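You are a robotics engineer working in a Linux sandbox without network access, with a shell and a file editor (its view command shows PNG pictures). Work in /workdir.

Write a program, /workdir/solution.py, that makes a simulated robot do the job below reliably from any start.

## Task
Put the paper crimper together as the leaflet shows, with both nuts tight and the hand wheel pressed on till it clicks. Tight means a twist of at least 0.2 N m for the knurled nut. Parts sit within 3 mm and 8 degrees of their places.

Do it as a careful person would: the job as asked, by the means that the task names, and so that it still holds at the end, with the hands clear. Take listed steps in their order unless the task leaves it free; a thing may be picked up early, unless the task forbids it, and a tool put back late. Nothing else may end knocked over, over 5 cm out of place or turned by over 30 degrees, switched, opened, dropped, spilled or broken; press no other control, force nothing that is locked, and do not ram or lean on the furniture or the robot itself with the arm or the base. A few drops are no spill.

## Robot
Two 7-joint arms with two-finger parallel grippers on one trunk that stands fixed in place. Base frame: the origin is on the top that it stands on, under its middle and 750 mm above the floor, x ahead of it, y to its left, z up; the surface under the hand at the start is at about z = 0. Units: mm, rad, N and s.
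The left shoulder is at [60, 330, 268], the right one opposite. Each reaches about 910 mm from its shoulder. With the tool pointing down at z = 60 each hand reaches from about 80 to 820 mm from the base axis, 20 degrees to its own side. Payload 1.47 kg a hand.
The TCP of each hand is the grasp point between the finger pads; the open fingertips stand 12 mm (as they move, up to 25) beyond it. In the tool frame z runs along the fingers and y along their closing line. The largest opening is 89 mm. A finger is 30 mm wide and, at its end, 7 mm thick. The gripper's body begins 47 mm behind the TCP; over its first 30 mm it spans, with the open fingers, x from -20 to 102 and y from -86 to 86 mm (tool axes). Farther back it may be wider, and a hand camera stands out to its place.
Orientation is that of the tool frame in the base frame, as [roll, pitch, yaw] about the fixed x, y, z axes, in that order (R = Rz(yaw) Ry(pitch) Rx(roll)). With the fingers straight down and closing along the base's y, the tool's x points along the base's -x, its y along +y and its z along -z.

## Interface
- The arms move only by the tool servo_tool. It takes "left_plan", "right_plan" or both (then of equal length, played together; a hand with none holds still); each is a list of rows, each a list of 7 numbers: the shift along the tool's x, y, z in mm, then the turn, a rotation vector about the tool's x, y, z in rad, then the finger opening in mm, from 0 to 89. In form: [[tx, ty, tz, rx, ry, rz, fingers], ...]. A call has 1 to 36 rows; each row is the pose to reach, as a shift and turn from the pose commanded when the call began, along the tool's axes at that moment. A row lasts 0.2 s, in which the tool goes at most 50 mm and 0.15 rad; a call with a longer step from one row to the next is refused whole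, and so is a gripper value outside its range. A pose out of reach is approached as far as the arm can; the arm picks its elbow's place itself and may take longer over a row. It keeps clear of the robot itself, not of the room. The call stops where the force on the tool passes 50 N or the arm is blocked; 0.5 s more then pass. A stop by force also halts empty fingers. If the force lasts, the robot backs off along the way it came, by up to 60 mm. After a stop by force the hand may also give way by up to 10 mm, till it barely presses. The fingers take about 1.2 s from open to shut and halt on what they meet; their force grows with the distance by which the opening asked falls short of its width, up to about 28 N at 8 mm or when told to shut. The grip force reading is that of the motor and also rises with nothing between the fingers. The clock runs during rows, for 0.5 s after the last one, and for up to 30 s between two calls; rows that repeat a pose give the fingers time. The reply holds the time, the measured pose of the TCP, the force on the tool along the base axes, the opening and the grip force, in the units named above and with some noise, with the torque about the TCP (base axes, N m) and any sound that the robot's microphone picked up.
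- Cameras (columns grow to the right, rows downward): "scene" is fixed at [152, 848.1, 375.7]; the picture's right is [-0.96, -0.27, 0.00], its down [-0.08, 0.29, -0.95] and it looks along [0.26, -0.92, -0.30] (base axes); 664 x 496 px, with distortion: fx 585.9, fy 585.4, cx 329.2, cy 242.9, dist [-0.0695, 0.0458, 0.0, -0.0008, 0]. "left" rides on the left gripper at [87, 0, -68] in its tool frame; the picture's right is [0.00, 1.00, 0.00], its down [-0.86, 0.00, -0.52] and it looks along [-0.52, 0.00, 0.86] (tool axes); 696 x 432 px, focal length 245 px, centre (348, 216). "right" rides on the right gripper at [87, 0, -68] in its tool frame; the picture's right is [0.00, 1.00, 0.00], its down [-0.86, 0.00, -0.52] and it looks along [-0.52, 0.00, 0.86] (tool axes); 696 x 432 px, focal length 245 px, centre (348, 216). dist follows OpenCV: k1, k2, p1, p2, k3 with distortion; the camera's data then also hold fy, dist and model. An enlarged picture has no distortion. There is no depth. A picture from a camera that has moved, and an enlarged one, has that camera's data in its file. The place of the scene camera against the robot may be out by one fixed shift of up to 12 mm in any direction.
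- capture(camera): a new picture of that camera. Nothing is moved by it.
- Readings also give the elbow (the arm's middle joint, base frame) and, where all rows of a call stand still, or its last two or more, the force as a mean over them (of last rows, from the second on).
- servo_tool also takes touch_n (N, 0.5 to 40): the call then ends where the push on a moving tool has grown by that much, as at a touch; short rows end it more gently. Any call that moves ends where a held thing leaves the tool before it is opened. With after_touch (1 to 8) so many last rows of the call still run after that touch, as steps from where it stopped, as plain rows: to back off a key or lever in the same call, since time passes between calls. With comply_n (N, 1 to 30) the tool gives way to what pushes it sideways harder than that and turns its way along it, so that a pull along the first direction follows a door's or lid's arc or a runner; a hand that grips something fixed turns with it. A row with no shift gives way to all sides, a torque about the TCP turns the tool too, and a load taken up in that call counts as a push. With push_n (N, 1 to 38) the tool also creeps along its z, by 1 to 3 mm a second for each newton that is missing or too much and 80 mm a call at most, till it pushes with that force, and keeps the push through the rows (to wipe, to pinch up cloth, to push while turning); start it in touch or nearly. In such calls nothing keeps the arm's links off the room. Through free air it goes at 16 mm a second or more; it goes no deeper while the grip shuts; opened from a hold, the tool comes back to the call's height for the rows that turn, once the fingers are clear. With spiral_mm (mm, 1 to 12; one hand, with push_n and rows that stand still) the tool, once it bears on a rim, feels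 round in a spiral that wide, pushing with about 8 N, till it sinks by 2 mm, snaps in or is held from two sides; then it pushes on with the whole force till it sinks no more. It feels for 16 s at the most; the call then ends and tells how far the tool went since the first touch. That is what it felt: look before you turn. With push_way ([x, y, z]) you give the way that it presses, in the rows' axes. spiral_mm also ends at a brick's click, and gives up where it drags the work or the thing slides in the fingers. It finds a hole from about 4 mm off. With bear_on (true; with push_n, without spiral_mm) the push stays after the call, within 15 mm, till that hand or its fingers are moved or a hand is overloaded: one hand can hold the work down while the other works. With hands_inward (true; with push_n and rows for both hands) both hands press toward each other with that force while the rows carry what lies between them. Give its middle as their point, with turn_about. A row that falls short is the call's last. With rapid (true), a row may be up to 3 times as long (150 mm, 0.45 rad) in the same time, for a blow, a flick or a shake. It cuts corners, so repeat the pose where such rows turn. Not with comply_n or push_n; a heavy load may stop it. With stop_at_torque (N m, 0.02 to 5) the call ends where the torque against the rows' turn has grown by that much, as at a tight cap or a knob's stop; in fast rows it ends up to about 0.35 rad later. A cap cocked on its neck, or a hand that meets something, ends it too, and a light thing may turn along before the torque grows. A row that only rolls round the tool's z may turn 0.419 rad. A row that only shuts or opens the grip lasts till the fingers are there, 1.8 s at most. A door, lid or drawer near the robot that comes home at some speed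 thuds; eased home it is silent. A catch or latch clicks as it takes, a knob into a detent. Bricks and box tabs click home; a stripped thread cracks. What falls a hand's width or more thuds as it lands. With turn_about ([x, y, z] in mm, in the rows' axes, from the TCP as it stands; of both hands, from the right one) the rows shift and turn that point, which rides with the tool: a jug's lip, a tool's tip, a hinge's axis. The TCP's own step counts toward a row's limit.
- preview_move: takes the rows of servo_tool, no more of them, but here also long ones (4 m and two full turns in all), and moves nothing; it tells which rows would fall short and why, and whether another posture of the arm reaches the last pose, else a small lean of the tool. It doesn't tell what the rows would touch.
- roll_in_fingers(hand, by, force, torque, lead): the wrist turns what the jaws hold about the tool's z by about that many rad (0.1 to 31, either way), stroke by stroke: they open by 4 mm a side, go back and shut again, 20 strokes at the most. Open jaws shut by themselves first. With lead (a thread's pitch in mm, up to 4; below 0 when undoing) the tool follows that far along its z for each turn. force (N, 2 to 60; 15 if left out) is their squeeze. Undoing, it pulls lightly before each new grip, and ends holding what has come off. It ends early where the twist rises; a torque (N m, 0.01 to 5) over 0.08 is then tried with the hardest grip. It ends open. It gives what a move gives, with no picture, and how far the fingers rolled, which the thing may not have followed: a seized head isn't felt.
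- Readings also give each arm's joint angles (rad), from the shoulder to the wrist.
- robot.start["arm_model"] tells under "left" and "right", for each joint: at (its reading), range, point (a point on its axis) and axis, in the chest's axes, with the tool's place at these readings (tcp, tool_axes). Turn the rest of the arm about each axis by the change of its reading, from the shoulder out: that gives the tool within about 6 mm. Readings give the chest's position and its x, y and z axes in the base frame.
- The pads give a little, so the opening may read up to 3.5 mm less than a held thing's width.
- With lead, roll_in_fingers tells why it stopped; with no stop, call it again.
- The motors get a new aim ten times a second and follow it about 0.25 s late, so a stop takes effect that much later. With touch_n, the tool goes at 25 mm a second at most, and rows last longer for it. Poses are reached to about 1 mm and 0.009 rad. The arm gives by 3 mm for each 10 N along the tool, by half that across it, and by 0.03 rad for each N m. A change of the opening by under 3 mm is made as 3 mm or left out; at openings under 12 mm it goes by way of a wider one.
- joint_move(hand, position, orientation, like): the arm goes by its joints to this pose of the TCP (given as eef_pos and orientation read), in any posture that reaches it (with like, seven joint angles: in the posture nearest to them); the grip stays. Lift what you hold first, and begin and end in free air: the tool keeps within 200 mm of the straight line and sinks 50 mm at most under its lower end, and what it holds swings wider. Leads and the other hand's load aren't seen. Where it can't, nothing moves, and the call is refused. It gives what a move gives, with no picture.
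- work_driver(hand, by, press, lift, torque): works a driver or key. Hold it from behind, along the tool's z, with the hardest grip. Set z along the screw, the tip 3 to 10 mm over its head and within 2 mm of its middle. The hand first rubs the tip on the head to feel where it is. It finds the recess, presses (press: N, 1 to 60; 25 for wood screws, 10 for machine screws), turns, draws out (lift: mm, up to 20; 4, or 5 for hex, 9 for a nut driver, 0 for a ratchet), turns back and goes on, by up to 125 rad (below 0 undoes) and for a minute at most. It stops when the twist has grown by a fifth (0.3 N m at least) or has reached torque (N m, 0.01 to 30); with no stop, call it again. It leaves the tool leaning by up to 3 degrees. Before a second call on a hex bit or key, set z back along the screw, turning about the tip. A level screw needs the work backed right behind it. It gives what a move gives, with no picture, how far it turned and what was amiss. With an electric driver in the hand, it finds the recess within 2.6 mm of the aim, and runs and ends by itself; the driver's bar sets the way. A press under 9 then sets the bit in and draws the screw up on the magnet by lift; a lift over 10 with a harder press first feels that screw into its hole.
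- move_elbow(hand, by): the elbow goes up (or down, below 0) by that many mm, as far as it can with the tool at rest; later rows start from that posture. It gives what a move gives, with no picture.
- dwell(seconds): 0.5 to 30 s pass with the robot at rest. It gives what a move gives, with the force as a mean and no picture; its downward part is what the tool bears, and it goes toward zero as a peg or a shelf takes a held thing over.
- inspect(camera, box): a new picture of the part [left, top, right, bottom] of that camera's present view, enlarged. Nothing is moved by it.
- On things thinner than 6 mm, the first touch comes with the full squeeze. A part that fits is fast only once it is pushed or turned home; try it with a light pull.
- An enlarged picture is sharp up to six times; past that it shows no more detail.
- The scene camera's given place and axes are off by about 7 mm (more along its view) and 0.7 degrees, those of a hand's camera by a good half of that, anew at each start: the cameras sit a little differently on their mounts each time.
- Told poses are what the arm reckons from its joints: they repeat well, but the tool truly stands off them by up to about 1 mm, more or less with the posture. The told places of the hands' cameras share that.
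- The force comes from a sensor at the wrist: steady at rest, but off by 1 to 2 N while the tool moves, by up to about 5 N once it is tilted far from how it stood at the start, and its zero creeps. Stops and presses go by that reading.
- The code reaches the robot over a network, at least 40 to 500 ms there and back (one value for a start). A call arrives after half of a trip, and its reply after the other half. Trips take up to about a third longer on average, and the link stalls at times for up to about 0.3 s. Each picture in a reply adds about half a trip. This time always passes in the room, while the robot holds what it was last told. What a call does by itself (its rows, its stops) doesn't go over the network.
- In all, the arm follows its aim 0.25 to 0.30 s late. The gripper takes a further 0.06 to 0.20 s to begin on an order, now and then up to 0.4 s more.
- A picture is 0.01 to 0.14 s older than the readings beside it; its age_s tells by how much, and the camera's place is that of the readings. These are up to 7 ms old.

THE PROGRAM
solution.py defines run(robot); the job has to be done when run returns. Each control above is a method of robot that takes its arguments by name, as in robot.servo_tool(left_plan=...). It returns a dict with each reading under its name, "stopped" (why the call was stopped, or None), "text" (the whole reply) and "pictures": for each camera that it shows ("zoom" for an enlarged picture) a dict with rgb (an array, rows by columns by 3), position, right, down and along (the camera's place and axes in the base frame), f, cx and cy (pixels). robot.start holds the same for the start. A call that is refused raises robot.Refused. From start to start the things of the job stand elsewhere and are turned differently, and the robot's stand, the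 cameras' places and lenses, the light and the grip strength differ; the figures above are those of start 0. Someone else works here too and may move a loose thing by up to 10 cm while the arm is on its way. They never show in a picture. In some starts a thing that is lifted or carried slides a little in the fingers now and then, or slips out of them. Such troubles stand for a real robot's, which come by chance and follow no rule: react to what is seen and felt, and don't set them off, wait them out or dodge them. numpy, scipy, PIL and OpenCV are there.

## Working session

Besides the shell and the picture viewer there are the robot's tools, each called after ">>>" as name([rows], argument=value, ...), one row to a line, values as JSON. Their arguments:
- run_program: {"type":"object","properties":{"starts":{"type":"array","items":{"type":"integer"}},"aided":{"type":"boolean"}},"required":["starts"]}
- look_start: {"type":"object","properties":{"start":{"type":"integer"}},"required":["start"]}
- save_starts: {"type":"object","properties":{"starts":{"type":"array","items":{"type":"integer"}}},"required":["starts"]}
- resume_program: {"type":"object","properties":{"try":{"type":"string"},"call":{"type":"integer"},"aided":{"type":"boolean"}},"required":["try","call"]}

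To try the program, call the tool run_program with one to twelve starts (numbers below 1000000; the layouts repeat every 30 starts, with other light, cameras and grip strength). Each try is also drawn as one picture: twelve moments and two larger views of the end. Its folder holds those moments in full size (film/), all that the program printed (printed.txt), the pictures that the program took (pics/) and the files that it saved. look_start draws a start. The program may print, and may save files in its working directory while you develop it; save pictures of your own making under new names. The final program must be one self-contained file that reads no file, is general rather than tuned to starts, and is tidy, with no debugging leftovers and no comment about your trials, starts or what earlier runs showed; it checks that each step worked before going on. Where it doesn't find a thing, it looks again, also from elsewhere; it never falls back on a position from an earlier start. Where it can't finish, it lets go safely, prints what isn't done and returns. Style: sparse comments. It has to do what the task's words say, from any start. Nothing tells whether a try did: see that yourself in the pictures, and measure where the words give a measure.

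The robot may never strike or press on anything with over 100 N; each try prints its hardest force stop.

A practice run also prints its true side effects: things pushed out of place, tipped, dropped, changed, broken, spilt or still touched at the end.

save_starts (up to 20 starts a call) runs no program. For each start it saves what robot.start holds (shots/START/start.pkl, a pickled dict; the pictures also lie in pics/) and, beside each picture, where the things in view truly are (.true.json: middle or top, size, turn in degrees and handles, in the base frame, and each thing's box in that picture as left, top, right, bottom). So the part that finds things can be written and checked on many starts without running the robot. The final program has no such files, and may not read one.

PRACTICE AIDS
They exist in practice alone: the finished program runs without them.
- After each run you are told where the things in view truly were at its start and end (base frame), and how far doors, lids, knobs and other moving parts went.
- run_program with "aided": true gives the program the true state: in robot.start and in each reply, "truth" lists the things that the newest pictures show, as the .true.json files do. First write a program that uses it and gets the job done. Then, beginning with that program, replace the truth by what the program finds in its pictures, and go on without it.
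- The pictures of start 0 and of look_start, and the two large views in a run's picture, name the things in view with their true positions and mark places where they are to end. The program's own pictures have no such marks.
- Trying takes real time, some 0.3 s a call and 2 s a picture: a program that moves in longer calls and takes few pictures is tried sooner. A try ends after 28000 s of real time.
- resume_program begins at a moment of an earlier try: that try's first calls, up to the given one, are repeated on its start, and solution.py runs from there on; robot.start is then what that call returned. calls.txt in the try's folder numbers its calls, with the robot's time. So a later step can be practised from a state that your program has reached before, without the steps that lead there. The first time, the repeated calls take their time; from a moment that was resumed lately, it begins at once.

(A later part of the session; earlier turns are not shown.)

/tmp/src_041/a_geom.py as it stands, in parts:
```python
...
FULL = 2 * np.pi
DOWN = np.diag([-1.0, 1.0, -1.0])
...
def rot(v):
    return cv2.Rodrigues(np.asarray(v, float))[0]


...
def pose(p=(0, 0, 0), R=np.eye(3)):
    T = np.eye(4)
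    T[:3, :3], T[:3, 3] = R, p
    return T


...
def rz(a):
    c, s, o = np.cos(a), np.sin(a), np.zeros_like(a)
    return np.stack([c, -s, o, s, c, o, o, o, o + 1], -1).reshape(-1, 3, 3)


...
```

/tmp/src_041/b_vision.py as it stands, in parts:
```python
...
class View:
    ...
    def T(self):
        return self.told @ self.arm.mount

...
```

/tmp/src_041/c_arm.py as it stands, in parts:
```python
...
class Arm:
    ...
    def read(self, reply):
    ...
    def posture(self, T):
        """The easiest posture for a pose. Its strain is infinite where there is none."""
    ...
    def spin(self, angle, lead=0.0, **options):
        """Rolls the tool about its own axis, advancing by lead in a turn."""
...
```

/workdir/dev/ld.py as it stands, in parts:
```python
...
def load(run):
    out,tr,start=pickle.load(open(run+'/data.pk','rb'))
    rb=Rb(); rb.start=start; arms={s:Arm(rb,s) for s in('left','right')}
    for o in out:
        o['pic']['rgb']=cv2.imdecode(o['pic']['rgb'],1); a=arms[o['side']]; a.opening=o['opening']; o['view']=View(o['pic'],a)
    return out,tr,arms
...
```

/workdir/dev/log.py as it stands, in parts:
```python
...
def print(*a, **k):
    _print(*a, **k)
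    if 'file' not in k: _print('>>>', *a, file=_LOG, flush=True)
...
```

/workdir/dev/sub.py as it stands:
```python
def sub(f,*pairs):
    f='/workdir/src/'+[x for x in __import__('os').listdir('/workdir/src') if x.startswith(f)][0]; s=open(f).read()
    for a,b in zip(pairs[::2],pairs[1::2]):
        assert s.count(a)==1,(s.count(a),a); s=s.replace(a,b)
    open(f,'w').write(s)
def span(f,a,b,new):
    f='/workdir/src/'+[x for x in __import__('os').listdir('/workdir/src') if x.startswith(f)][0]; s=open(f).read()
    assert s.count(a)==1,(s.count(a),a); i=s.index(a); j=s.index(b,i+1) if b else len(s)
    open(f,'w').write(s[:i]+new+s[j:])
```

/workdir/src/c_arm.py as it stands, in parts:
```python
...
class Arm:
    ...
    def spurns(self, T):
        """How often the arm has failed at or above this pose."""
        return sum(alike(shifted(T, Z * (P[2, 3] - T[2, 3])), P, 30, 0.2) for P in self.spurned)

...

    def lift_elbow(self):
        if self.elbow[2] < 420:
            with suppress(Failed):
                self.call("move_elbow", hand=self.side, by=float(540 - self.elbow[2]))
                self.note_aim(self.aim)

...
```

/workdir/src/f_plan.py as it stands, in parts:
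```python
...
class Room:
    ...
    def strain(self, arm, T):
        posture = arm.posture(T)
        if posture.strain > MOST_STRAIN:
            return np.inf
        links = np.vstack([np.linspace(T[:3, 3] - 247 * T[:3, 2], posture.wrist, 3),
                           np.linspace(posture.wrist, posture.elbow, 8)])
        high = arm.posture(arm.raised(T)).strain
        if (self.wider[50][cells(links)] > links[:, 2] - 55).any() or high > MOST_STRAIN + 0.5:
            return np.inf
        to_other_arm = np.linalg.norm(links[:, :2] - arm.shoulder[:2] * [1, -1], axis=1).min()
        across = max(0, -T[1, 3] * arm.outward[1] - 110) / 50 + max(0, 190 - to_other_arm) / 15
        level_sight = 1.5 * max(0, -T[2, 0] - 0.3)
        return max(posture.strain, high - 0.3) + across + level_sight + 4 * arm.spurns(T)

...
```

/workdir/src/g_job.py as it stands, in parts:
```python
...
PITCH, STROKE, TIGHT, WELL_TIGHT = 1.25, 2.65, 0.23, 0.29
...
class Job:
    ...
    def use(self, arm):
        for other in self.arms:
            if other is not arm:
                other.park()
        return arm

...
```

```bash
cd /workdir; awk '/locate bridge/{f=1} f{print}' runs/043_start138/log.txt | cut -c1-210 | head -100
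```

```text
#375 628s locate bridge plate [ 184. -340.] -> [ 182.8 -345.7    9. ][ -0.   0. 100.] up [-0.  0.  1.] 0.59 3
#375 628s plan right c2.5 w32 g13 45>45 seat
#383 649s picked ov 1.0 0.90 op 32.0 held [-0.1  0.   0.5] F [ 0.9 -3.1 -9.2]
#383 649s insert
#384 649s     REFUSED joint_move it found no way ther [252.2 -20.5 292.7]
#387 657s   load 0.84 [-8.7 -0.4 -5.5][  0.5 -28.6   0.2] raw [-8.5 -0.4 -5.7] net [-8.7 -0.4 -5.5]
#388 657s   frame  [0. 0. 0.][0. 0. 0.] n 71
#391 660s   load 0.80 [-1.   0.1  0.8][ 0.2 -0.2  0.2] raw [-8.6 -0.3 -5.6] net [-9.7 -0.3 -4.7]
#392 660s   frame 0.46 [ 0.6 -1.9  0.5][ 0.  -0.2  0.6] n 123
#395 666s   load 0.81 [ 0.   0.1 -0.1][ 0.2 -0.3  0.1] raw [-8.5 -0.2 -5.7] net [-9.7 -0.2 -4.8]
#396 666s   frame  [0. 0. 0.][0. 0. 0.] n 45
#398 672s   release [  0.3   0.1 111.6][ 0. -0. -0.] F [-0.8 -1.8 -5.9] lean 74
#403 683s frame 0.48 [-1.5  1.1 -0.2][ 0.1  0.3 -0.6] n 429
#406 688s frame 0.55 [ 1.2 -0.6  0.4][ 0.1 -0.3 -0.1] n 426
#407 688s SEATED bridge plate ov 0.97 0.76 [-0.5  0.1  0. ] tilt 0.005 [0.76, 0.3, 0.76, 0.76]
#416 697s locate nut [ 286. -328.] -> [ 285.6 -325.4   18.5][ -0.   0. 118.] up [-0. -0.  1.] 0.62 3
#416 697s plan right c1.3 w26 g13 15>15 seat
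#424 716s picked ov 0.64 0.65 op 26.4 held [ 0.3  0.  -0. ] F [-0.4 -0.4 -1. ]
#424 716s insert
#426 718s   load 0.81 [-0.3  0.3 -0.5][-0.1  0.1  0.1] raw [-0.   0.3 -0.8] net [-0.3  0.3 -0.5]
#427 718s   frame 0.63 [ 0.2 -0.6  0.3][-0.1  0.2  0.1] n 269
#430 725s   load 0.83 [-0.  0.  0.][-0.   0.3  0. ] raw [-0.2  0.3 -0.7] net [-0.3  0.3 -0.5]
#431 725s   frame 0.72 [ 0.4 -0.3  0.2][-0.1 -0.3 -0.1] n 275
#433 729s     ! servo_tool {'stopped': 'in row 7 (riuch as was asked; the '} [257.  -72.2 169.6] F [-0.5 -0.7 -1.1] op 26.4
#435 730s   load 0.83 [-0.1  0.  -0. ][-0.  -0.1  0.1] raw [-0.3  0.3 -0.6] net [-0.4  0.3 -0.5]
#436 730s   frame 0.63 [-0.7  0.2  0.5][ 0.   0.3 -0. ] n 275
#438 734s     ! servo_tool {'stopped': 'in row 7 (riuch as was asked; the '} [256.9 -72.3 169.3] F [-0.7 -0.7 -1. ] op 26.4
#441 738s     ! servo_tool {'stopped': 'in row 6 (riuch as was asked; the '} [258.5 -71.9 170.5] F [-0.5 -0.4 -0.1] op 26.4
#444 743s   release [-49.9 -16.2 138.8][ 0.  0. 30.] F [-0.1 -0.5 -0.9] lean 15
#447 749s tighten
#451 754s   frame 0.61 [ 0.7  0.5 -0.6][ 0.2 -0.2  0. ] n 216
#485 832s     ! servo_tool {'stopped': 'in row 11 (r the commanded pose is'} [257.  -72.7 153.1] F [-0.3 -0.3  0.4] op 26.0
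#494 843s   twist [15. 10.  6.  7. 19. 33.]
#494 843s   release None F [-0.5  0.3  0. ] lean 0
#499 850s frame 0.75 [-0.7  0.9 -1. ][0.1 0.2 0.1] n 336
#502 855s frame 0.65 [-0.1 -0.3  0.5][-0.3 -0.1 -0. ] n 335
#503 855s SEATED nut ov 0.71 0.71 [-0.3 -0.   0. ] tilt 0.011 [0.71, 0.22]
#512 862s locate nut [ 296. -120.] -> [ 294.5 -124.2   12. ][-41.  41.  83.] up [-0.8  0.   0.6] 0.60 3
#512 862s plan left c4.1 w26 g13 7>61 seat
#522 888s picked ov 0.72 0.61 op 26.8 held [0.3 0.  0.4] F [ 0.3  0.  -0.8]
#522 888s insert
#524 895s   load 0.78 [-1.4 -0.5 -1.9][-0.1 -0.1  0.2] raw [-0.7 -0.5 -2.7] net [-1.4 -0.5 -1.9]
#525 895s   frame 0.84 [ 1.   2.  -0.6][0.3 0.2 0.7] n 84
#528 901s   load 0.79 [-0.2  0.   0.2][ 0.1 -0.3  0.2] raw [-1.3 -0.4 -2.1] net [-1.6 -0.4 -1.8]
#529 901s   frame  [0. 0. 0.][0. 0. 0.] n 51
#531 904s     ! servo_tool {'stopped': 'in row 5 (lech as was asked; the c'} [245.8  35.2 165. ] F [1.5 0.8 0.3] op 26.8
#533 906s   load 0.79 [-0. -0.  0.][ 0.1 -0.3  0.2] raw [-1.4 -0.5 -2. ] net [-1.6 -0.5 -1.8]
#534 906s   frame  [0. 0. 0.][0. 0. 0.] n 50
#536 909s     ! servo_tool {'stopped': 'in row 5 (lech as was asked; the c'} [246.   35.5 165. ] F [1.5 0.8 0. ] op 26.8
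#539 912s     ! servo_tool {'stopped': 'in row 5 (lech as was asked; the c'} [247.2  35.4 165. ] F [1.4 0.9 0.4] op 26.8
#542 916s     ! servo_tool {'stopped': 'in row 5 (lech as was asked; the c'} [245.   35.3 164.9] F [1.7 1.1 0.3] op 26.8
#545 920s     ! servo_tool {'stopped': 'in row 5 (lech as was asked; the c'} [245.9  34.2 164.9] F [1.5 0.7 0.3] op 26.8
#548 923s     ! servo_tool {'stopped': 'in row 5 (lech as was asked; the c'} [245.5  36.4 165. ] F [1.5 0.9 0. ] op 26.8
#551 927s     ! servo_tool {'stopped': 'in row 5 (lech as was asked; the c'} [244.7  34.3 165.1] F [ 1.6  1.  -0.2] op 26.8
#554 930s     ! servo_tool {'stopped': 'in row 5 (lech as was asked; the c'} [247.9  36.7 165. ] F [1.9 1.2 0.2] op 26.8
#557 935s   release [ 47.8  16.2 139.8][ -0.  -0. 105.] F [ 1.1  0.6 -0.9] lean 61
#560 941s tighten
#564 947s   frame 0.63 [ 0.6 -0.8  0.4][-0.3 -0.3  0.2] n 60
#572 960s   LOW ELBOW servo_tool left [-172.1  153.   327.9]
#573 961s   elbow [-172.1  153.   327.9] [226.8  31.2 160.2]
#578 967s   elbow [-172.   152.9  329. ] [226.3  28.9 160.4]
#583 973s   elbow [-172.   153.1  329. ] [226.3  28.9 160.3]
#588 979s   elbow [-172.   153.1  328. ] [226.3  28.9 160.3]
#593 985s   elbow [-172.   153.1  328. ] [226.3  28.9 160.2]
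#598 990s   elbow [-172.   153.1  328. ] [226.3  28.9 160.2]
#603 996s   elbow [-172.   153.1  328. ] [226.3  29.  160.1]
#608 1002s   elbow [-172.   153.1  328. ] [226.3  28.9 160.1]
#613 1008s   elbow [-172.   153.1  328. ] [226.3  28.9 160. ]
#618 1014s   elbow [-172.   153.1  328. ] [226.2  29.  160. ]
#623 1020s   elbow [-172.   153.1  328. ] [226.2  28.9 159.9]
#628 1025s   elbow [-172.   154.1  329. ] [226.2  28.9 160.4]
#633 1031s   elbow [-172.   154.1  329. ] [226.2  28.9 160.3]
#638 1037s   elbow [-172.   154.1  329. ] [226.1  28.9 160.3]
#643 1043s   elbow [-172.   154.1  329. ] [226.1  28.9 160.2]
#645 1045s   release None F [0.9 0.2 0.1] lean 0
#648 1050s tighten FAILED it did not come tight 
>>> nut: it did not come tight
#649 1051s tighten
#654 1060s   frame 0.66 [ 0.2 -0.1 -0.1][ 0.1 -0.   0. ] n 61
#663 1073s   elbow [-171.9  153.9  331. ] [227.1  30.2 160. ]
#668 1079s   elbow [-172.   154.9  331. ] [227.4  31.  159.9]
#673 1085s   elbow [-172.   154.9  331. ] [227.   28.6 160.2]
#678 1091s   elbow [-172.   154.9  331. ] [227.   28.7 160.1]
#683 1097s   elbow [-172.   154.9  331. ] [227.   28.6 160.1]
#688 1103s   elbow [-172.   154.9  331. ] [227.1  28.6 160. ]
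#693 1109s   elbow [-172.   154.9  331. ] [227.1  28.6 160. ]
#698 1114s   elbow [-172.   154.9  331. ] [227.1  28.6 159.9]
#703 1120s   elbow [-172.   154.9  331. ] [227.1  28.6 159.9]
#708 1126s   elbow [-172.   154.9  331. ] [227.1  28.6 159.8]
#713 1132s   elbow [-172.   154.9  331. ] [227.2  28.6 159.8]
#718 1138s   elbow [-172.   154.9  331. ] [227.2  28.6 159.7]
#723 1145s   elbow [-172.   154.9  331.1] [226.9  28.6 160. ]
#728 1150s   elbow [-172.   154.9  331.1] [226.9  28.6 159.9]
#733 1156s   elbow [-172.   154.9  331.1] [226.9  28.6 159.9]
#735 1159s   release None F [ 0.5 -0.1 -0.2] lean 0
#738 1164s tighten FAILED it did not come tight 
>>> nut: it did not come tight
#739 1165s tighten
#744 1173s   frame 0.64 [-0.1  0.4 -0.1][-0.   0.1 -0. ] n 60
#753 1187s   elbow [-171.   153.   328.8] [227.3  31.2 160.3]
```

```bash
cd /workdir && grep -E "SHORT|plan |end " runs/043_start137/log.txt | tail -18 | cut -c1-520; grep -E "SHORT|end " runs/043_start166/log.txt | cut -c1-520; grep " end " runs/040_start107/log.txt runs/041_start136/log.txt
```

```text
#284 531s plan right c2.8 w20 g13 14>28 seat
#319 597s plan right c1.3 w14 g13 23>23 seat
#354 659s plan right c1.0 w26 g13 8>7 seat
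#439 829s plan right c1.3 w26 g13 15>15 seat
#552 1039s plan left c3.9 w45 g13 60>31 seat
#564 1073s   SHORT [185.7 -72.9  96.7][-27. 152.  28.] off [-0.4  0.1 80.9][-0.5  0.   0.1] from [ -1.6  -0.6 187.5][-0.8 -0.   0.1] j [ 1.5  0.1 -0.   1.8 -0.4  1.7 -1.3] [1.46, 0.18, 0.01, 1.97, -0.38, 1.4, -1.17] el [ 71. 225. 546.] plan 0.16023170227979955 [ 1.8  0.3 -0.4  2.1 -0.3  1.2 -1.2] ['left hand out of reach, approached as far as the arm can: row 15 (row 15: the arm would meet the other arm; short by 11.0 mm and 0.0 rad)', "left joints allow a turn about the tool's z of: [1.92, -4.189]"]
#627 1195s plan left c3.9 w45 g13 60>32 seat
#639 1228s   SHORT [185.  -72.3  94.5][-26. 150.  27.] off [-0.5 -0.  89.8][0.4 0.1 0.2] from [ -0.9  -1.  189.7][0.3 0.3 0.3] j [ 1.4  0.1  0.1  1.8 -0.4  1.7 -1.2] [1.37, 0.19, 0.13, 1.96, -0.42, 1.43, -1.13] el [ 74.1 224.9 546.1] plan 0.1708763934886045 [ 2.   0.4 -0.5  2.1 -0.3  1.1 -1.2] ['left hand out of reach, approached as far as the arm can: row 14 (row 14: the arm would meet the other arm; short by 11.0 mm and 0.0 rad)', "left joints allow a turn about the tool's z of: [1.92, -4.189]"]
#702 1346s plan left c4.0 w45 g13 60>33 seat
#714 1379s   SHORT [185.3 -72.5  95.2][-27. 150.  28.] off [-0.8 -0.4 84. ][-0.   0.4 -0.1] from [ -1.6  -1.1 189.1][0.2 0.3 0. ] j [ 1.4  0.1  0.1  1.8 -0.4  1.7 -1.2] [1.49, 0.19, -0.0, 1.97, -0.4, 1.41, -1.15] el [ 68.8 223.1 546. ] plan 0.1734190116983047 [ 2.   0.4 -0.5  2.1 -0.3  1.2 -1.2] ['left hand out of reach, approached as far as the arm can: row 14 (row 14: the arm would meet the other arm; short by 5.0 mm and 0.0 rad)', "left joints allow a turn about the tool's z of: [1.92, -4.189]"]
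#777 1498s plan left c3.9 w45 g13 60>33 seat
#789 1531s   SHORT [184.9 -72.8  94.8][-26. 150.  27.] off [-0.2 -0.1 85.4][-0.1  0.3  0.4] from [ -1.1  -0.6 189.5][0.1 0.1 0.3] j [ 1.4  0.1  0.1  1.8 -0.4  1.7 -1.2] [1.5, 0.19, -0.02, 1.97, -0.4, 1.41, -1.15] el [ 68.  224.1 546. ] plan 0.17354826306000726 [ 2.   0.4 -0.5  2.1 -0.3  1.2 -1.2] ['left hand out of reach, approached as far as the arm can: row 15 (row 15: the arm would meet the other arm; short by 8.0 mm and 0.0 rad)', "left joints allow a turn about the tool's z of: [1.92, -4.189]", 'stops so far: 
#852 1648s plan left c4.0 w45 g13 60>33 seat
#864 1681s   SHORT [183.8 -72.7  94.7][-26. 149.  27.] off [-0.1 -0.4 91.6][0.3 0.1 0.2] from [ -0.5  -0.8 189.6][0.3 0.3 0.4] j [ 1.4  0.1  0.1  1.8 -0.4  1.7 -1.2] [1.37, 0.19, 0.13, 1.96, -0.43, 1.44, -1.13] el [ 73.8 225.1 545.9] plan 0.17483099333201546 [ 2.   0.4 -0.5  2.1 -0.3  1.2 -1.2] ['left hand out of reach, approached as far as the arm can: row 13 (row 13: the arm would meet the other arm; short by 5.0 mm and 0.0 rad)', "left joints allow a turn about the tool's z of: [1.92, -4.189]", 'stops so far: 1'
#927 1799s plan left c3.9 w45 g13 60>30 seat
#956 1856s plan left c3.8 w45 g13 60>30 seat
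#968 1890s   SHORT [185.6 -72.4  93.6][-27. 150.  29.] off [-0.1  0.7 87.5][-0.7  0.5  0.2] from [ -1.3  -0.3 190.7][-1.7  1.4  0.1] j [ 1.5  0.1 -0.   1.8 -0.4  1.7 -1.3] [1.46, 0.19, 0.01, 1.96, -0.38, 1.42, -1.17] el [ 71. 223. 546.] plan 0.18354030836106583 [ 1.9  0.4 -0.4  2.  -0.3  1.2 -1.2] ['left hand out of reach, approached as far as the arm can: row 14 (row 14: the arm would meet the other arm; short by 8.0 mm and 0.0 rad)', "left joints allow a turn about the tool's z of: [1.92, -4.189]", 'stops so far:
#1031 2004s plan left c4.2 w45 g13 30>61 seat
#46 92s end -1
#517 1077s   SHORT [ 273.2 -110.8   95. ][-96. 113.   9.] off [ 0.8  0.4 51.2][ 0.1  0.2 -0.1] from [  1.2   0.1 189.4][ 0.1  0.  -0.1] j [ 1.4  0.3 -0.   1.5 -0.4  1.7 -0.4] [1.33, 0.41, -0.01, 1.76, -0.45, 1.36, -0.23] el [100. 169. 515.] plan 0.3642549652850593 [ 1.6  0.5 -0.4  1.8 -0.3  1.2 -0.3] ['left hand out of reach, approached as far as the arm can: row 18 (row 18: the arm would meet the other arm; short by 4.0 mm and 0.0 rad)', "left joints allow a turn about the tool's z of: [2.967, -3.665]"]
runs/040_start107/log.txt:#46 90s end -1
runs/041_start136/log.txt:#46 70s end -1
```

```bash
cd /workdir && awk '/^#753 /{f=1} f{print}' runs/043_start138/log.txt | grep -v "  elbow" | cut -c1-210 | head -60; sed -n 558,590p runs/043_start138/calls.txt | tr '\n' ';'
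```

```text
#825 1272s   release None F [ 0.5  0.4 -0.1] lean 0
#828 1277s tighten FAILED it did not come tight 
>>> nut: it did not come tight
#829 1278s tighten
#834 1286s   frame 0.67 [ 0.  -0.1  0. ][ 0.1 -0.   0. ] n 61
#915 1384s   release None F [ 1.1  0.1 -0.1] lean 0
#918 1389s tighten FAILED it did not come tight 
>>> nut: it did not come tight
#963 1464s survey [240.8 -21.5  -0.1][ 0.  0. 87.] [array([0.3, 5.3, 4.6]), array([1.7, 2.8, 1.4])] {'bea': [], 'pre': [[208, -444], [306, -446], [578, -548], [58, -6]], 'dri': [[214, -474], [276, -474], [576, 
#963 1464s tighten
#967 1470s   frame 0.68 [ 0.4 -0.5  0.2][-0.  -0.2 -0.2] n 188
#997 1540s     ! servo_tool {'stopped': 'in row 13 (r the commanded pose is'} [225.9  29.1 153.4] F [-1.4 -0.5 -0.2] op 26.0
#1008 1553s   twist [17.  9.  8.  9. 17. 23. 24. 32.]
#1008 1553s   release None F [ 1.7 -3.2  0.8] lean 0
#1013 1560s frame 0.61 [ 0.4 -0.2 -0.4][ 0.  -0.1 -0.1] n 302
#1016 1564s frame 0.62 [-1.3  0.1  1.2][-0.   0.4 -0.1] n 244
#1017 1564s SEATED nut ov 0.69 0.69 [ 0.1 -0.  -0.3] tilt 0.001 [0.69, 0.23]
#1017 1564s tighten
#1021 1572s   frame 0.65 [ 1.7  0.5 -0.6][ 0.2 -0.3  0.3] n 167
#1032 1586s   twist [20. 16. 13.  7. 11. 22. 38.]
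#1032 1586s   release None F [ 1.   0.5 -0.2] lean 0
#1046 1604s locate hand wheel [222. 186.] -> [223.  184.1  24.5][  0.  -0. 178.] up [ 0. -0.  1.] 0.66 3
#1046 1604s plan left c2.5 w45 g13 30>61 seat
#1054 1625s picked ov 0.63 0.77 op 44.5 held [ 0.1  0.  -0.4] F [ 1.9  0.5 -0.4]
#1054 1625s insert
#1055 1625s     REFUSED joint_move it found no way ther [249.  100.1 281.3]
#1058 1631s   load 0.87 [-0.1 -0.4 -0.3][ 0.1  0.3 -0.3] raw [ 0.  -0.4 -0.5] net [-0.1 -0.4 -0.3]
#1059 1631s   frame 0.68 [-0.9  1.5 -0.7][-0.2  0.   0.7] n 120
#1061 1640s   frame 0.70 [ 1.4 -0.6  0.1][-0.1  0.2  0.3] n 171
#1062 1640s   stub 0.72 [80.8 -0.  47.7]
#1064 1643s   load 0.82 [ 0. -0. -0.][-0.1  0.  -0.1] raw [ 0.1 -0.4 -0.5] net [-0.1 -0.4 -0.3]
#1066 1649s   press
#1067 1650s        press [246.4  76.4  52. ] F [2.5 4.3 0.1] 5.0 M [-15.  18. -32.]
#1068 1651s        press [246.5  76.3  52. ] F [2.8 9.7 1.1] 10.1 M [-13.  17. -34.]
#1069 1652s        press [246.5  76.2  52. ] F [ 2.4 12.4  1.6] 12.6 M [-16.  19. -37.]
#1070 1653s        press [246.6  76.1  52. ] F [ 2.1 14.8  2.3] 14.9 M [-15.  18. -38.]
#1071 1654s        press [246.8  75.9  52. ] F [ 0.8 20.   6.6] 20.0 M [-21.  20. -42.]
#1072 1655s        press [246.5  75.1  52.4] F [ 1.9 20.7  4.3] 20.8 M [-17.  20. -48.]
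#1072 1655s       ! servo_tool {'heard': 'snap'} [246.5  75.1  52.4] F [ 1.9 20.7  4.3] op 44.5
#1073 1657s        press [246.4  75.2  52.4] F [2.7 7.9 0.8] 8.3 M [-11.  17. -34.]
#1073 1657s   release [79.1  0.1 47.8][24. 88. 24.] F [2.7 7.9 0.8] lean 61
#1078 1665s frame 0.68 [0.5 0.7 0.1][ 0.1 -0.4 -0.2] n 228
#1081 1669s frame 0.62 [-0.2  0.2  0.2][ 0.   0.1 -0.1] n 239
#1082 1669s SEATED hand wheel ov 0.81 0.64 [-0.8  0.2  0.6] tilt 0.009 [0.64, 0.64, 0.64, 0.64]
>>> The crimper is together.
#1083 1673s real 3203 cpu 109 grip 28.9
558 940.6 s servo_tool;559 944.0 s joint_move;560 945.8 s servo_tool;561 947.2 s servo_tool;562 947.3 s inspect;563 949.6 s servo_tool;564 950.8 s servo_tool;565 952.8 s servo_tool;566 954.4 s servo_tool;567 955.4 s servo_tool;568 956.2 s servo_tool;569 957.6 s servo_tool;570 959.9 s servo_tool;571 960.8 s move_elbow;572 962.6 s servo_tool;573 963.5 s servo_tool;574 965.5 s servo_tool;575 966.3 s servo_tool;576 967.2 s move_elbow;577 969.0 s servo_tool;578 969.9 s servo_tool;579 971.5 s servo_tool;580 972.3 s servo_tool;581 973.2 s move_elbow;582 975.0 s servo_tool;583 975.8 s servo_tool;584 977.2 s servo_tool;585 978.0 s servo_tool;586 979.0 s move_elbow;587 980.6 s servo_tool;588 981.4 s servo_tool;589 983.0 s servo_tool;590 983.8 s servo_tool;
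```

```bash
cd /workdir && awk '/locate nut/{f=1} f{print}' runs/043_start148/log.txt | grep -v "  elbow\|  frame\|  load" | cut -c1-190 | awk '/! servo/{n++; if(n%6!=1) next} {print}' | head -110
```

```text
#347 671s locate nut [ 372. -124.] -> [ 371.6 -126.9   10.3][-5.  7. 69.] up [-0.1  0.   1. ] 0.65 3
#347 671s plan right c1.4 w26 g13 8>0 seat
#355 692s     ! servo_tool {'stopped': 'in row 7 (rimanded pose is now the'} [ 377.2 -118.3  143.5] F [-0.1 -0.7 -0.4] op 0.0
#356 693s pick FAILED it slipped out of the fingers 0.63
>>> nut: it slipped out of the fingers
#402 772s survey [215.9   4.2   0.4][ 0.  0. 18.] [array([-2.9,  3.5, -3.2]), array([ 4.7, -2.5,  4.8])] {'bea': [], 'pre': [[212, -446], [212, -444], [264, -448], [264, -446]], 'dri': [[496
#411 786s locate nut [ 352. -354.] -> [ 350.6 -352.3   18.5][ -0.   0. 100.] up [-0. -0.  1.] 0.72 3
#411 786s plan right c1.0 w26 g13 8>7 seat
#419 810s picked ov 0.73 0.66 op 26.9 held [ 0.4  0.  -0.1] F [ 0.1 -0.7 -0.9]
#419 810s insert
#420 814s     ! joint_move {'stopped': 'stopped (right hand): the held thing left the tool; the commanded pose is now the measured', 'heard': 'thud', 'stopped (right hand)': 'the held thing 
#421 816s insert FAILED it slipped out of the fingers 
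>>> nut: it slipped out of the fingers
#466 891s survey [216.    3.8   1. ][-0.  0. 18.] [array([-2.9,  3.5, -3.2]), array([ 4.7, -2.5,  4.8])] {'bea': [], 'pre': [[210, -442], [58, 2]], 'dri': [[496, -360], [210, -470], [292, -4
#466 891s tighten
#475 911s tighten FAILED it is not on its stud 0.74
>>> nut: it is not on its stud
#521 993s survey [216.2   4.1   0.7][ 0.  0. 18.] [array([-2.9,  3.5, -3.2]), array([ 4.7, -2.5,  4.8])] {'bea': [], 'pre': [[206, -442], [58, -2]], 'dri': [[496, -360], [292, -472], [216, -
#530 1004s locate nut [ 326. -166.] -> [ 325.3 -164.5   18.5][ -0.   0. 178.] up [-0.  0.  1.] 0.68 3
#530 1004s plan right c1.0 w26 g13 0>0 seat
#539 1026s pick FAILED it slipped out of the fingers 0.65
>>> nut: it slipped out of the fingers
#585 1107s survey [215.9   4.2   0.6][ 0.  0. 18.] [array([-2.9,  3.5, -3.2]), array([ 4.7, -2.5,  4.8])] {'bea': [], 'pre': [[210, -442], [288, -446], [288, -444]], 'dri': [[496, -360], [21
#594 1119s locate nut [ 328. -168.] -> [ 325.8 -167.3   18.5][ -0.  -0. 175.] up [-0. -0.  1.] 0.67 3
#594 1119s plan right c1.0 w26 g13 0>0 seat
#602 1141s picked ov 0.7 0.66 op 26.5 held [ 0.5  0.  -0. ] F [ 0.3 -1.5 -1.1]
#602 1141s insert
#611 1157s   release [-50.1 -17.5 138.8][  0.  -0. 150.] F [ 0.7 -2.4 -1. ] lean 1
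#614 1163s tighten
#669 1280s   twist [ 8. 10. 12. 19. 21. 23. 18. 17. 10. 10. 12. 26. 28. 35.]
#669 1280s   release None F [ 1.   1.6 -0.5] lean 0
#674 1288s frame 0.63 [0.7 0.1 0.3][-0.3 -0.1 -0.1] n 287
#677 1293s frame 0.70 [-1.   0.5 -0.1][0.5 0.2 0.1] n 274
#678 1293s SEATED nut ov 0.67 0.70 [-0.   0.1 -0.3] tilt 0.005 [0.7, 0.23]
#688 1305s locate nut [404. -76.] -> [408.  -78.4   9.5][-15. 179.  -0.] up [-0. -0. -1.] 0.50 3
#688 1305s plan right c2.3 w26 g13 0>0 [ 320.  -164.    18.5]
#696 1330s picked ov 0.71 0.55 op 26.9 held [-0.3  0.   0.1] F [ 0.5 -0.8 -1.2]
#696 1330s set_down
#700 1343s   release [  47.5 -191.6   19.5][ 141. -111.   -0.] F [ 0.4 -1.  -0.8] lean 1
#712 1360s locate nut [ 320. -164.] -> [ 319.9 -164.1   18.5][139. 114.  -0.] up [-0. -0. -1.] 0.57 3
#712 1360s plan right c2.2 w26 g13 0>0 [ 320.  -164.    18.5]
#720 1385s picked ov 0.71 0.62 op 26.5 held [-0.4  0.  -0.1] F [ 0.5 -0.9 -1.1]
#720 1385s set_down
#724 1396s   release [  47.2 -191.7   19.5][ 141. -111.    0.] F [ 0.6 -0.6 -0.6] lean 1
#736 1412s locate nut [ 320. -164.] -> [ 319.7 -164.2   18.5][135. 119.  -0.] up [-0. -0. -1.] 0.57 3
#736 1412s plan right c4.9 w26 g13 60>30 [ 321.6 -163.6   22. ]
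#744 1438s picked ov 0.81 0.72 op 26.5 held [-0.6  0.  -0.3] F [ 1.  -0.2 -1. ]
#744 1438s set_down
#748 1449s   release [  48.4 -191.8   27.1][ 120.  -19. -121.] F [ 0.3 -0.2 -2. ] lean 30
#760 1464s locate nut [ 320. -164.] -> [ 321.3 -160.4   22.1][ 119.   17. -119.] up [-1.  0.  0.] 0.60 3
#760 1464s plan left c4.5 w26 g13 30>60 seat
#770 1491s picked ov 0.32 0.59 op 26.9 held [ 0.3  0.  -0.1] F [ 0.1 -0.1 -0.7]
#770 1491s insert
#790 1523s     ! servo_tool {'stopped': 'in row 6 (lech as was asked; the c'} [275.4  49.9 157. ] F [1.5 0.6 0.4] op 26.9
#808 1551s     ! servo_tool {'stopped': 'in row 6 (lech as was asked; the c'} [276.   49.4 157.1] F [1.4 0.5 0.5] op 26.9
#826 1580s     ! servo_tool {'stopped': 'in row 6 (lech as was asked; the c'} [275.9  52.4 157. ] F [1.5 0.5 0.5] op 26.9
#844 1609s     ! servo_tool {'stopped': 'in row 6 (lech as was asked; the c'} [275.8  48.4 157.1] F [1.5 0.4 0.3] op 26.9
#845 1610s insert FAILED it does not go in 
>>> nut: it does not go in
#847 1612s load 0.79 [ 0.2 -0.1 -0.4][ 0.2 -0.3  0.3] raw [ 0.8 -0.5 -3.1] net [-0.6 -0.5 -1.6]
#847 1612s set_down
#850 1622s   release [  48.6 -191.5   22.4][-126.    2.  126.] F [ 0.4  0.1 -0.6] lean 29
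#896 1702s survey [216.1   4.    0.7][ 0.  0. 18.] [array([-2.9,  3.5, -3.2]), array([ 4.7, -2.5,  4.8])] {'bea': [], 'pre': [[216, -446], [216, -444], [286, -446], [286, -444]], 'dri': [[49
#905 1714s locate nut [ 322. -158.] -> [ 320.5 -157.    22.1][ 119.   16. -119.] up [-1.  0.  0.] 0.60 3
#905 1714s plan left c4.2 w26 g13 30>60 seat
#915 1740s picked ov 0.32 0.58 op 26.9 held [ 0.2  0.  -0.1] F [ 0.2  0.1 -0.5]
#915 1740s insert
#941 1781s     ! servo_tool {'stopped': 'in row 6 (lech as was asked; the c'} [274.   50.7 157.2] F [1.4 0.5 0.7] op 26.9
#959 1809s     ! servo_tool {'stopped': 'in row 6 (lech as was asked; the c'} [277.   50.7 157.2] F [1.6 0.1 0.6] op 26.9
#962 1815s   release [ 50.6  13.9 139. ][   0.   -0. -165.] F [ 2.4 -3.2  0.9] lean 61
#965 1821s tighten
#1050 1946s   release None F [-0.6 -3.2  0.1] lean 0
#1053 1952s tighten FAILED it did not come tight 
>>> nut: it did not come tight
#1053 1952s tighten
#1138 2080s   release None F [ 0.3 -2.6 -0.1] lean 0
#1141 2086s tighten FAILED it did not come tight 
>>> nut: it did not come tight
#1141 2086s tighten
#1226 2215s   release None F [0.4 0.5 0.1] lean 0
#1229 2221s tighten FAILED it did not come tight 
>>> nut: it did not come tight
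#1272 2294s survey [216.2   4.6   0.7][ 0.  0. 18.] [array([-2.9,  3.5, -3.2]), array([ 4.7, -2.5,  4.8])] {'bea': [], 'pre': [[208, -442], [58, -2]], 'dri': [[496, -360], [216, -468], [274,
#1272 2294s tighten
#1311 2389s   twist [30. 32.]
#1311 2389s   release None F [ 1.  -0.7 -0.7] lean 0
#1316 2398s frame 0.65 [0.4 0.  0.4][-0.1 -0.1  0.2] n 253
#1319 2401s frame 0.57 [-0.1 -0.5 -0.9][-0.  -0.1 -0.1] n 296
#1320 2401s SEATED nut ov 0.74 0.64 [ 0.2 -0.1 -0.5] tilt 0.004 [0.64, 0.26]
#1320 2401s tighten
#1334 2423s   twist [17. 16. 11. 10. 21. 35.]
#1334 2423s   release None F [ 0.4 -0.7 -0.6] lean 0
#1348 2445s locate hand wheel [310. 186.] -> [309.4 183.3  24.5][  0.  -0. 115.] up [ 0. -0.  1.] 0.67 3
#1348 2445s plan left c3.7 w45 g13 45>47 seat
#1356 2467s picked ov 0.9 0.78 op 44.5 held [0.1 0.  0.2] F [ 0.9 -0.3  0. ]
#1356 2467s insert
#1362 2482s   stub 0.82 [80.8  0.2 47.7]
#1379 2514s     ! servo_tool {'stopped': 'in row 9 (lech as was asked; the c'} [324.7  37.2  61.5] F [ 1.3  0.1 -0.5] op 44.5
#1397 2546s     ! servo_tool {'stopped': 'in row 9 (lech as was asked; the c'} [324.6  36.7  62.8] F [ 1.4  0.2 -0.2] op 44.5
#1415 2578s     ! servo_tool {'stopped': 'in row 9 (lech as was asked; the c'} [324.3  37.6  64.6] F [ 1.7 -0.1 -0.8] op 44.5
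#1427 2600s   press
#1428 2602s        press [311.6  31.   60.6] F [ 4.3  1.3 -1.4] 4.5 M [ 3. 12. -4.]
#1429 2603s        press [311.3  31.2  60.9] F [ 6.8  2.3 -1.1] 7.2 M [ 3.  9. -8.]
#1430 2605s        press [311.2  31.   61. ] F [ 9.5  3.4 -0.3] 10.1 M [  4.  10. -13.]
#1431 2606s        press [311.1  31.1  61. ] F [11.8  4.1 -0.2] 12.5 M [ 3.  3. -8.]
#1432 2608s        press [310.8  31.3  61.2] F [16.1  4.8 -0.3] 16.8 M [ 7. -5. -6.]
#1433 2609s        press [309.7  31.3  61.2] F [19.2  6.   0.7] 20.1 M [ 3. -1. -6.]
#1434 2611s        press [309.5  31.4  61.9] F [13.4  2.6 -2.2] 13.6 M [  9. -30.  14.]
#1434 2611s   release [79.9 -1.6 50.2][-69.  69. -70.] F [13.4  2.6 -2.2] lean 46
#1439 2622s frame 0.76 [-2.  -1.  -0.8][ 0.1 -0.1 -0.1] n 210
```

```bash
cd /workdir && grep -h "the commanded pose is'" runs/0[2-4]*/log.txt | grep -o "([lr]" | sort | uniq -c; grep -l "(l.* the commanded pose is'" runs/0[0-4]*/log.txt | head -20; python - <<'E'
import pickle, numpy as np
s=pickle.load(open('/workdir/shots/0/start.pkl','rb'))
for k in ('left','right'):
    m=s['arm_model'][k]; print(k, np.round(m['axis'],2).tolist(), np.round(m['range'],2).tolist(), np.round(m['tool_axes'],2).tolist())
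print([ (k,v) for k,v in s.items() if 'allow' in k])
E
```

```text
     40 (r
left [[0.0, 0.0, -1.0], [0.64, 0.77, 0.0], [0.14, -0.12, -0.98], [0.64, 0.77, -0.0], [-0.74, 0.61, 0.3], [0.64, 0.77, 0.0], [-0.0, -0.0, 1.0]] [[-3.05, 3.05], [-2.02, 2.06], [-3.05, 3.05], [-0.05, 3.16], [-3.05, 3.05], [-1.66, 3.11], [-3.05, 3.05]] [[-1.0, 0.0, -0.0], [0.0, 1.0, 0.0], [0.0, 0.0, -1.0]]
right [[0.0, 0.0, 1.0], [-0.95, 0.32, 0.0], [-0.24, -0.71, 0.66], [-0.59, 0.65, 0.48], [0.76, 0.65, 0.07], [-0.65, 0.76, 0.0], [0.0, 0.0, -1.0]] [[-3.05, 3.05], [-2.02, 2.06], [-3.05, 3.05], [-0.05, 3.16], [-3.05, 3.05], [-1.66, 3.11], [-3.05, 3.05]] [[-1.0, 0.0, -0.0], [0.0, 1.0, 0.0], [0.0, 0.0, -1.0]]
[]
```

```bash
cd /workdir && grep -n "joints\[6\]" src/*.py; cat > /tmp/t3.py <<'E'
exec(open('dev/rv.py').read())
start=pickle.load(open('shots/0/start.pkl','rb'))
job=Job(types.SimpleNamespace(start=start)); arm=job.arms[1]
for reach,z in [(450,380),(500,380),(550,380),(550,450),(600,450),(600,380),(650,400)]:
    place=np.r_[arm.shoulder[:2],z]+rot(Z*-0.9)@X*reach
    ps=[arm.posture(pose(place,R@DOWN)) for R in rz(np.arange(24)*FULL/24)]
    p=min(ps,key=lambda p:p.strain); print(reach,z,place,round(p.strain,2),p.elbow,p.joints,sum(p.strain<1 for p in ps))
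E
python /tmp/t3.py
```

```text
src/c_arm.py:222:        ends = [self.bearing(T), 370, like[6]], [self.bearing(self.T), 370, self.joints[6]]
src/c_arm.py:253:            self.travel(self.easy(0.9 * self.outward[1], 450, self.joints[6])[0])
src/g_job.py:479:            return posture.strain + 0.3 * abs(posture.joints[6]) + 0.3 * option[0].parked
src/g_job.py:492:        arm.spin(-STROKE - arm.joints[6])
src/g_job.py:510:                loose = arm.spin(STROKE - arm.joints[6], PITCH, stop_at_torque=0.15)
450 380 [ 339.7 -682.4  380. ] 0.0 [  77.7 -352.2  564.2] [-0.9 -0.1  0.   1.7  0.   1.5 -0.9] 24
500 380 [ 370.8 -721.6  380. ] 0.0 [ 110.  -392.9  554.5] [-0.9  0.1 -0.   1.5  0.   1.6 -0.9] 24
550 380 [ 401.9 -760.7  380. ] 0.05 [ 144.4 -436.2  532.8] [-0.9  0.3 -0.   1.2  0.   1.6 -0.9] 24
550 450 [ 401.9 -760.7  450. ] 0.23 [ 171.9 -470.9  505. ] [-0.9  0.5 -0.   0.7  0.   1.9 -0.9] 24
600 450 [ 433.  -799.9  450. ] inf [nan nan nan] [ nan  nan  nan  nan  nan  nan -2.9] 0
600 380 [ 433.  -799.9  380. ] 0.36 [ 185.7 -488.3  486.3] [-0.9  0.6 -0.   0.8  0.   1.8 -0.9] 24
650 400 [ 464.  -839.1  400. ] inf [nan nan nan] [ nan  nan  nan  nan  nan  nan -2.9] 0
```

View /workdir/runs/043_start137/film.png

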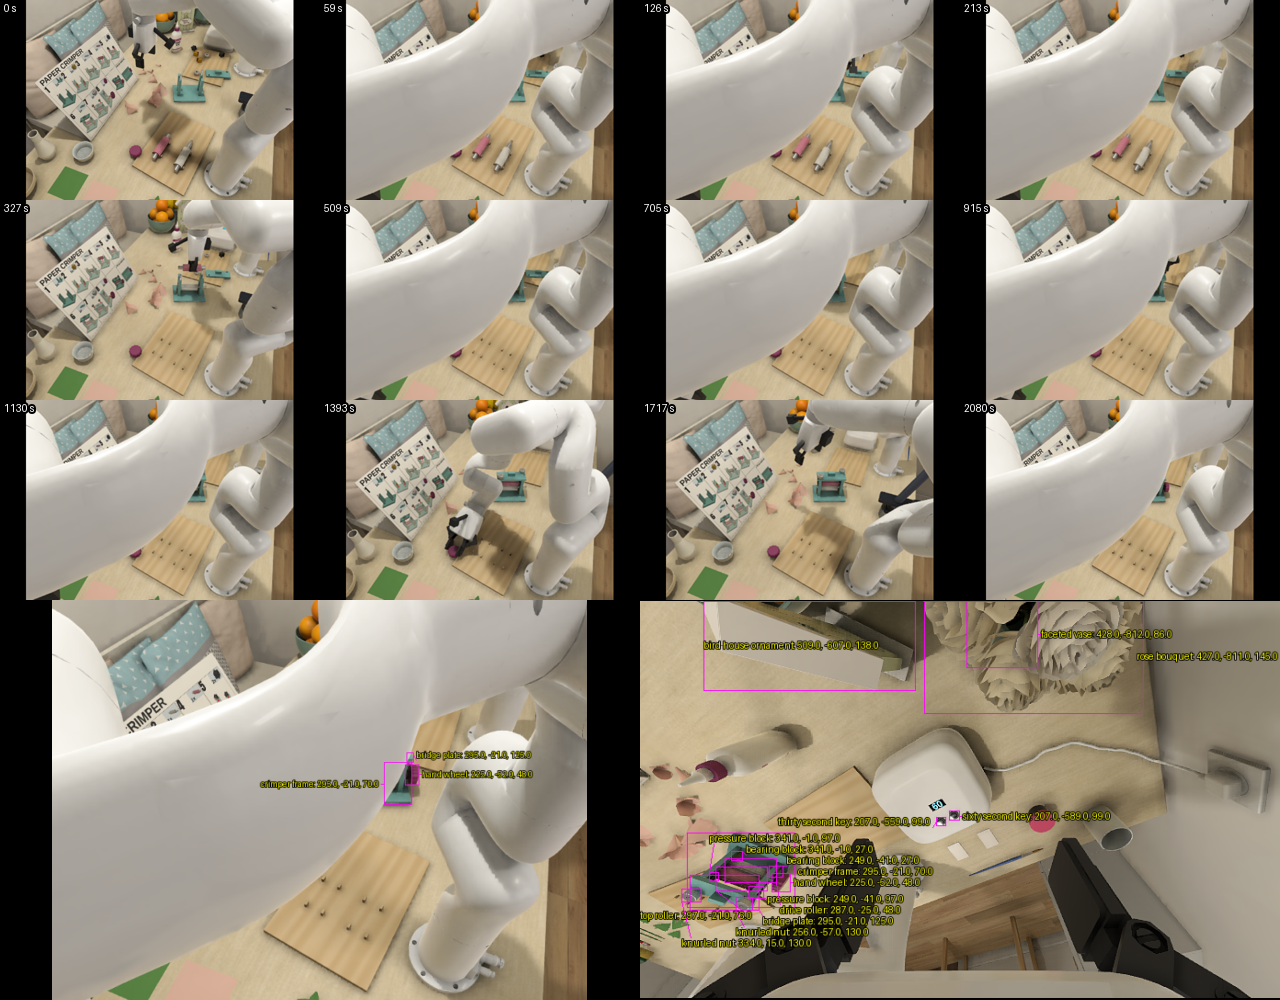

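```bash
cd /workdir && python - <<'E'
exec(open('dev/sub.py').read())
sub('f','''        to_other_arm = np.linalg.norm(links[:, :2] - arm.shoulder[:2] * [1, -1], axis=1).min()
        across = max(0, -T[1, 3] * arm.outward[1] - 110) / 50 + max(0, 190 - to_other_arm) / 15
''','''        to_other_arm = np.linalg.norm(links[:, :2] - arm.shoulder[:2] * [1, -1] - [50, 0], axis=1).min()
        across = max(0, -T[1, 3] * arm.outward[1] - 110) / 50 + max(0, 180 - to_other_arm) / 10
''')
sub('c','P, 30, 0.2) for P in self.spurned)','P, 45, 0.2) for P in self.spurned)')
sub('c','''    def lift_elbow(self):''','''    def roll(self):
        """The last joint's angle, counted about the tool's z."""
        return self.joints[6] * self.mirror[6]

    def lift_elbow(self):''')
sub('g','arm.spin(-STROKE - arm.joints[6])','arm.spin(-STROKE - arm.roll())')
sub('g','arm.spin(STROKE - arm.joints[6], PITCH','arm.spin(STROKE - arm.roll(), PITCH')
E
cat > /tmp/x2.py <<'E'
_on = Job.over_nut
def _over_nut(s, seat):
    arms = s.arms; s.use(arms[0]); s.arms = arms[:1]
    try: return _on(s, seat)
    finally: s.arms = arms
Job.over_nut = _over_nut
E
dev/mk /tmp/x2.py
```

```text
(no output)
```

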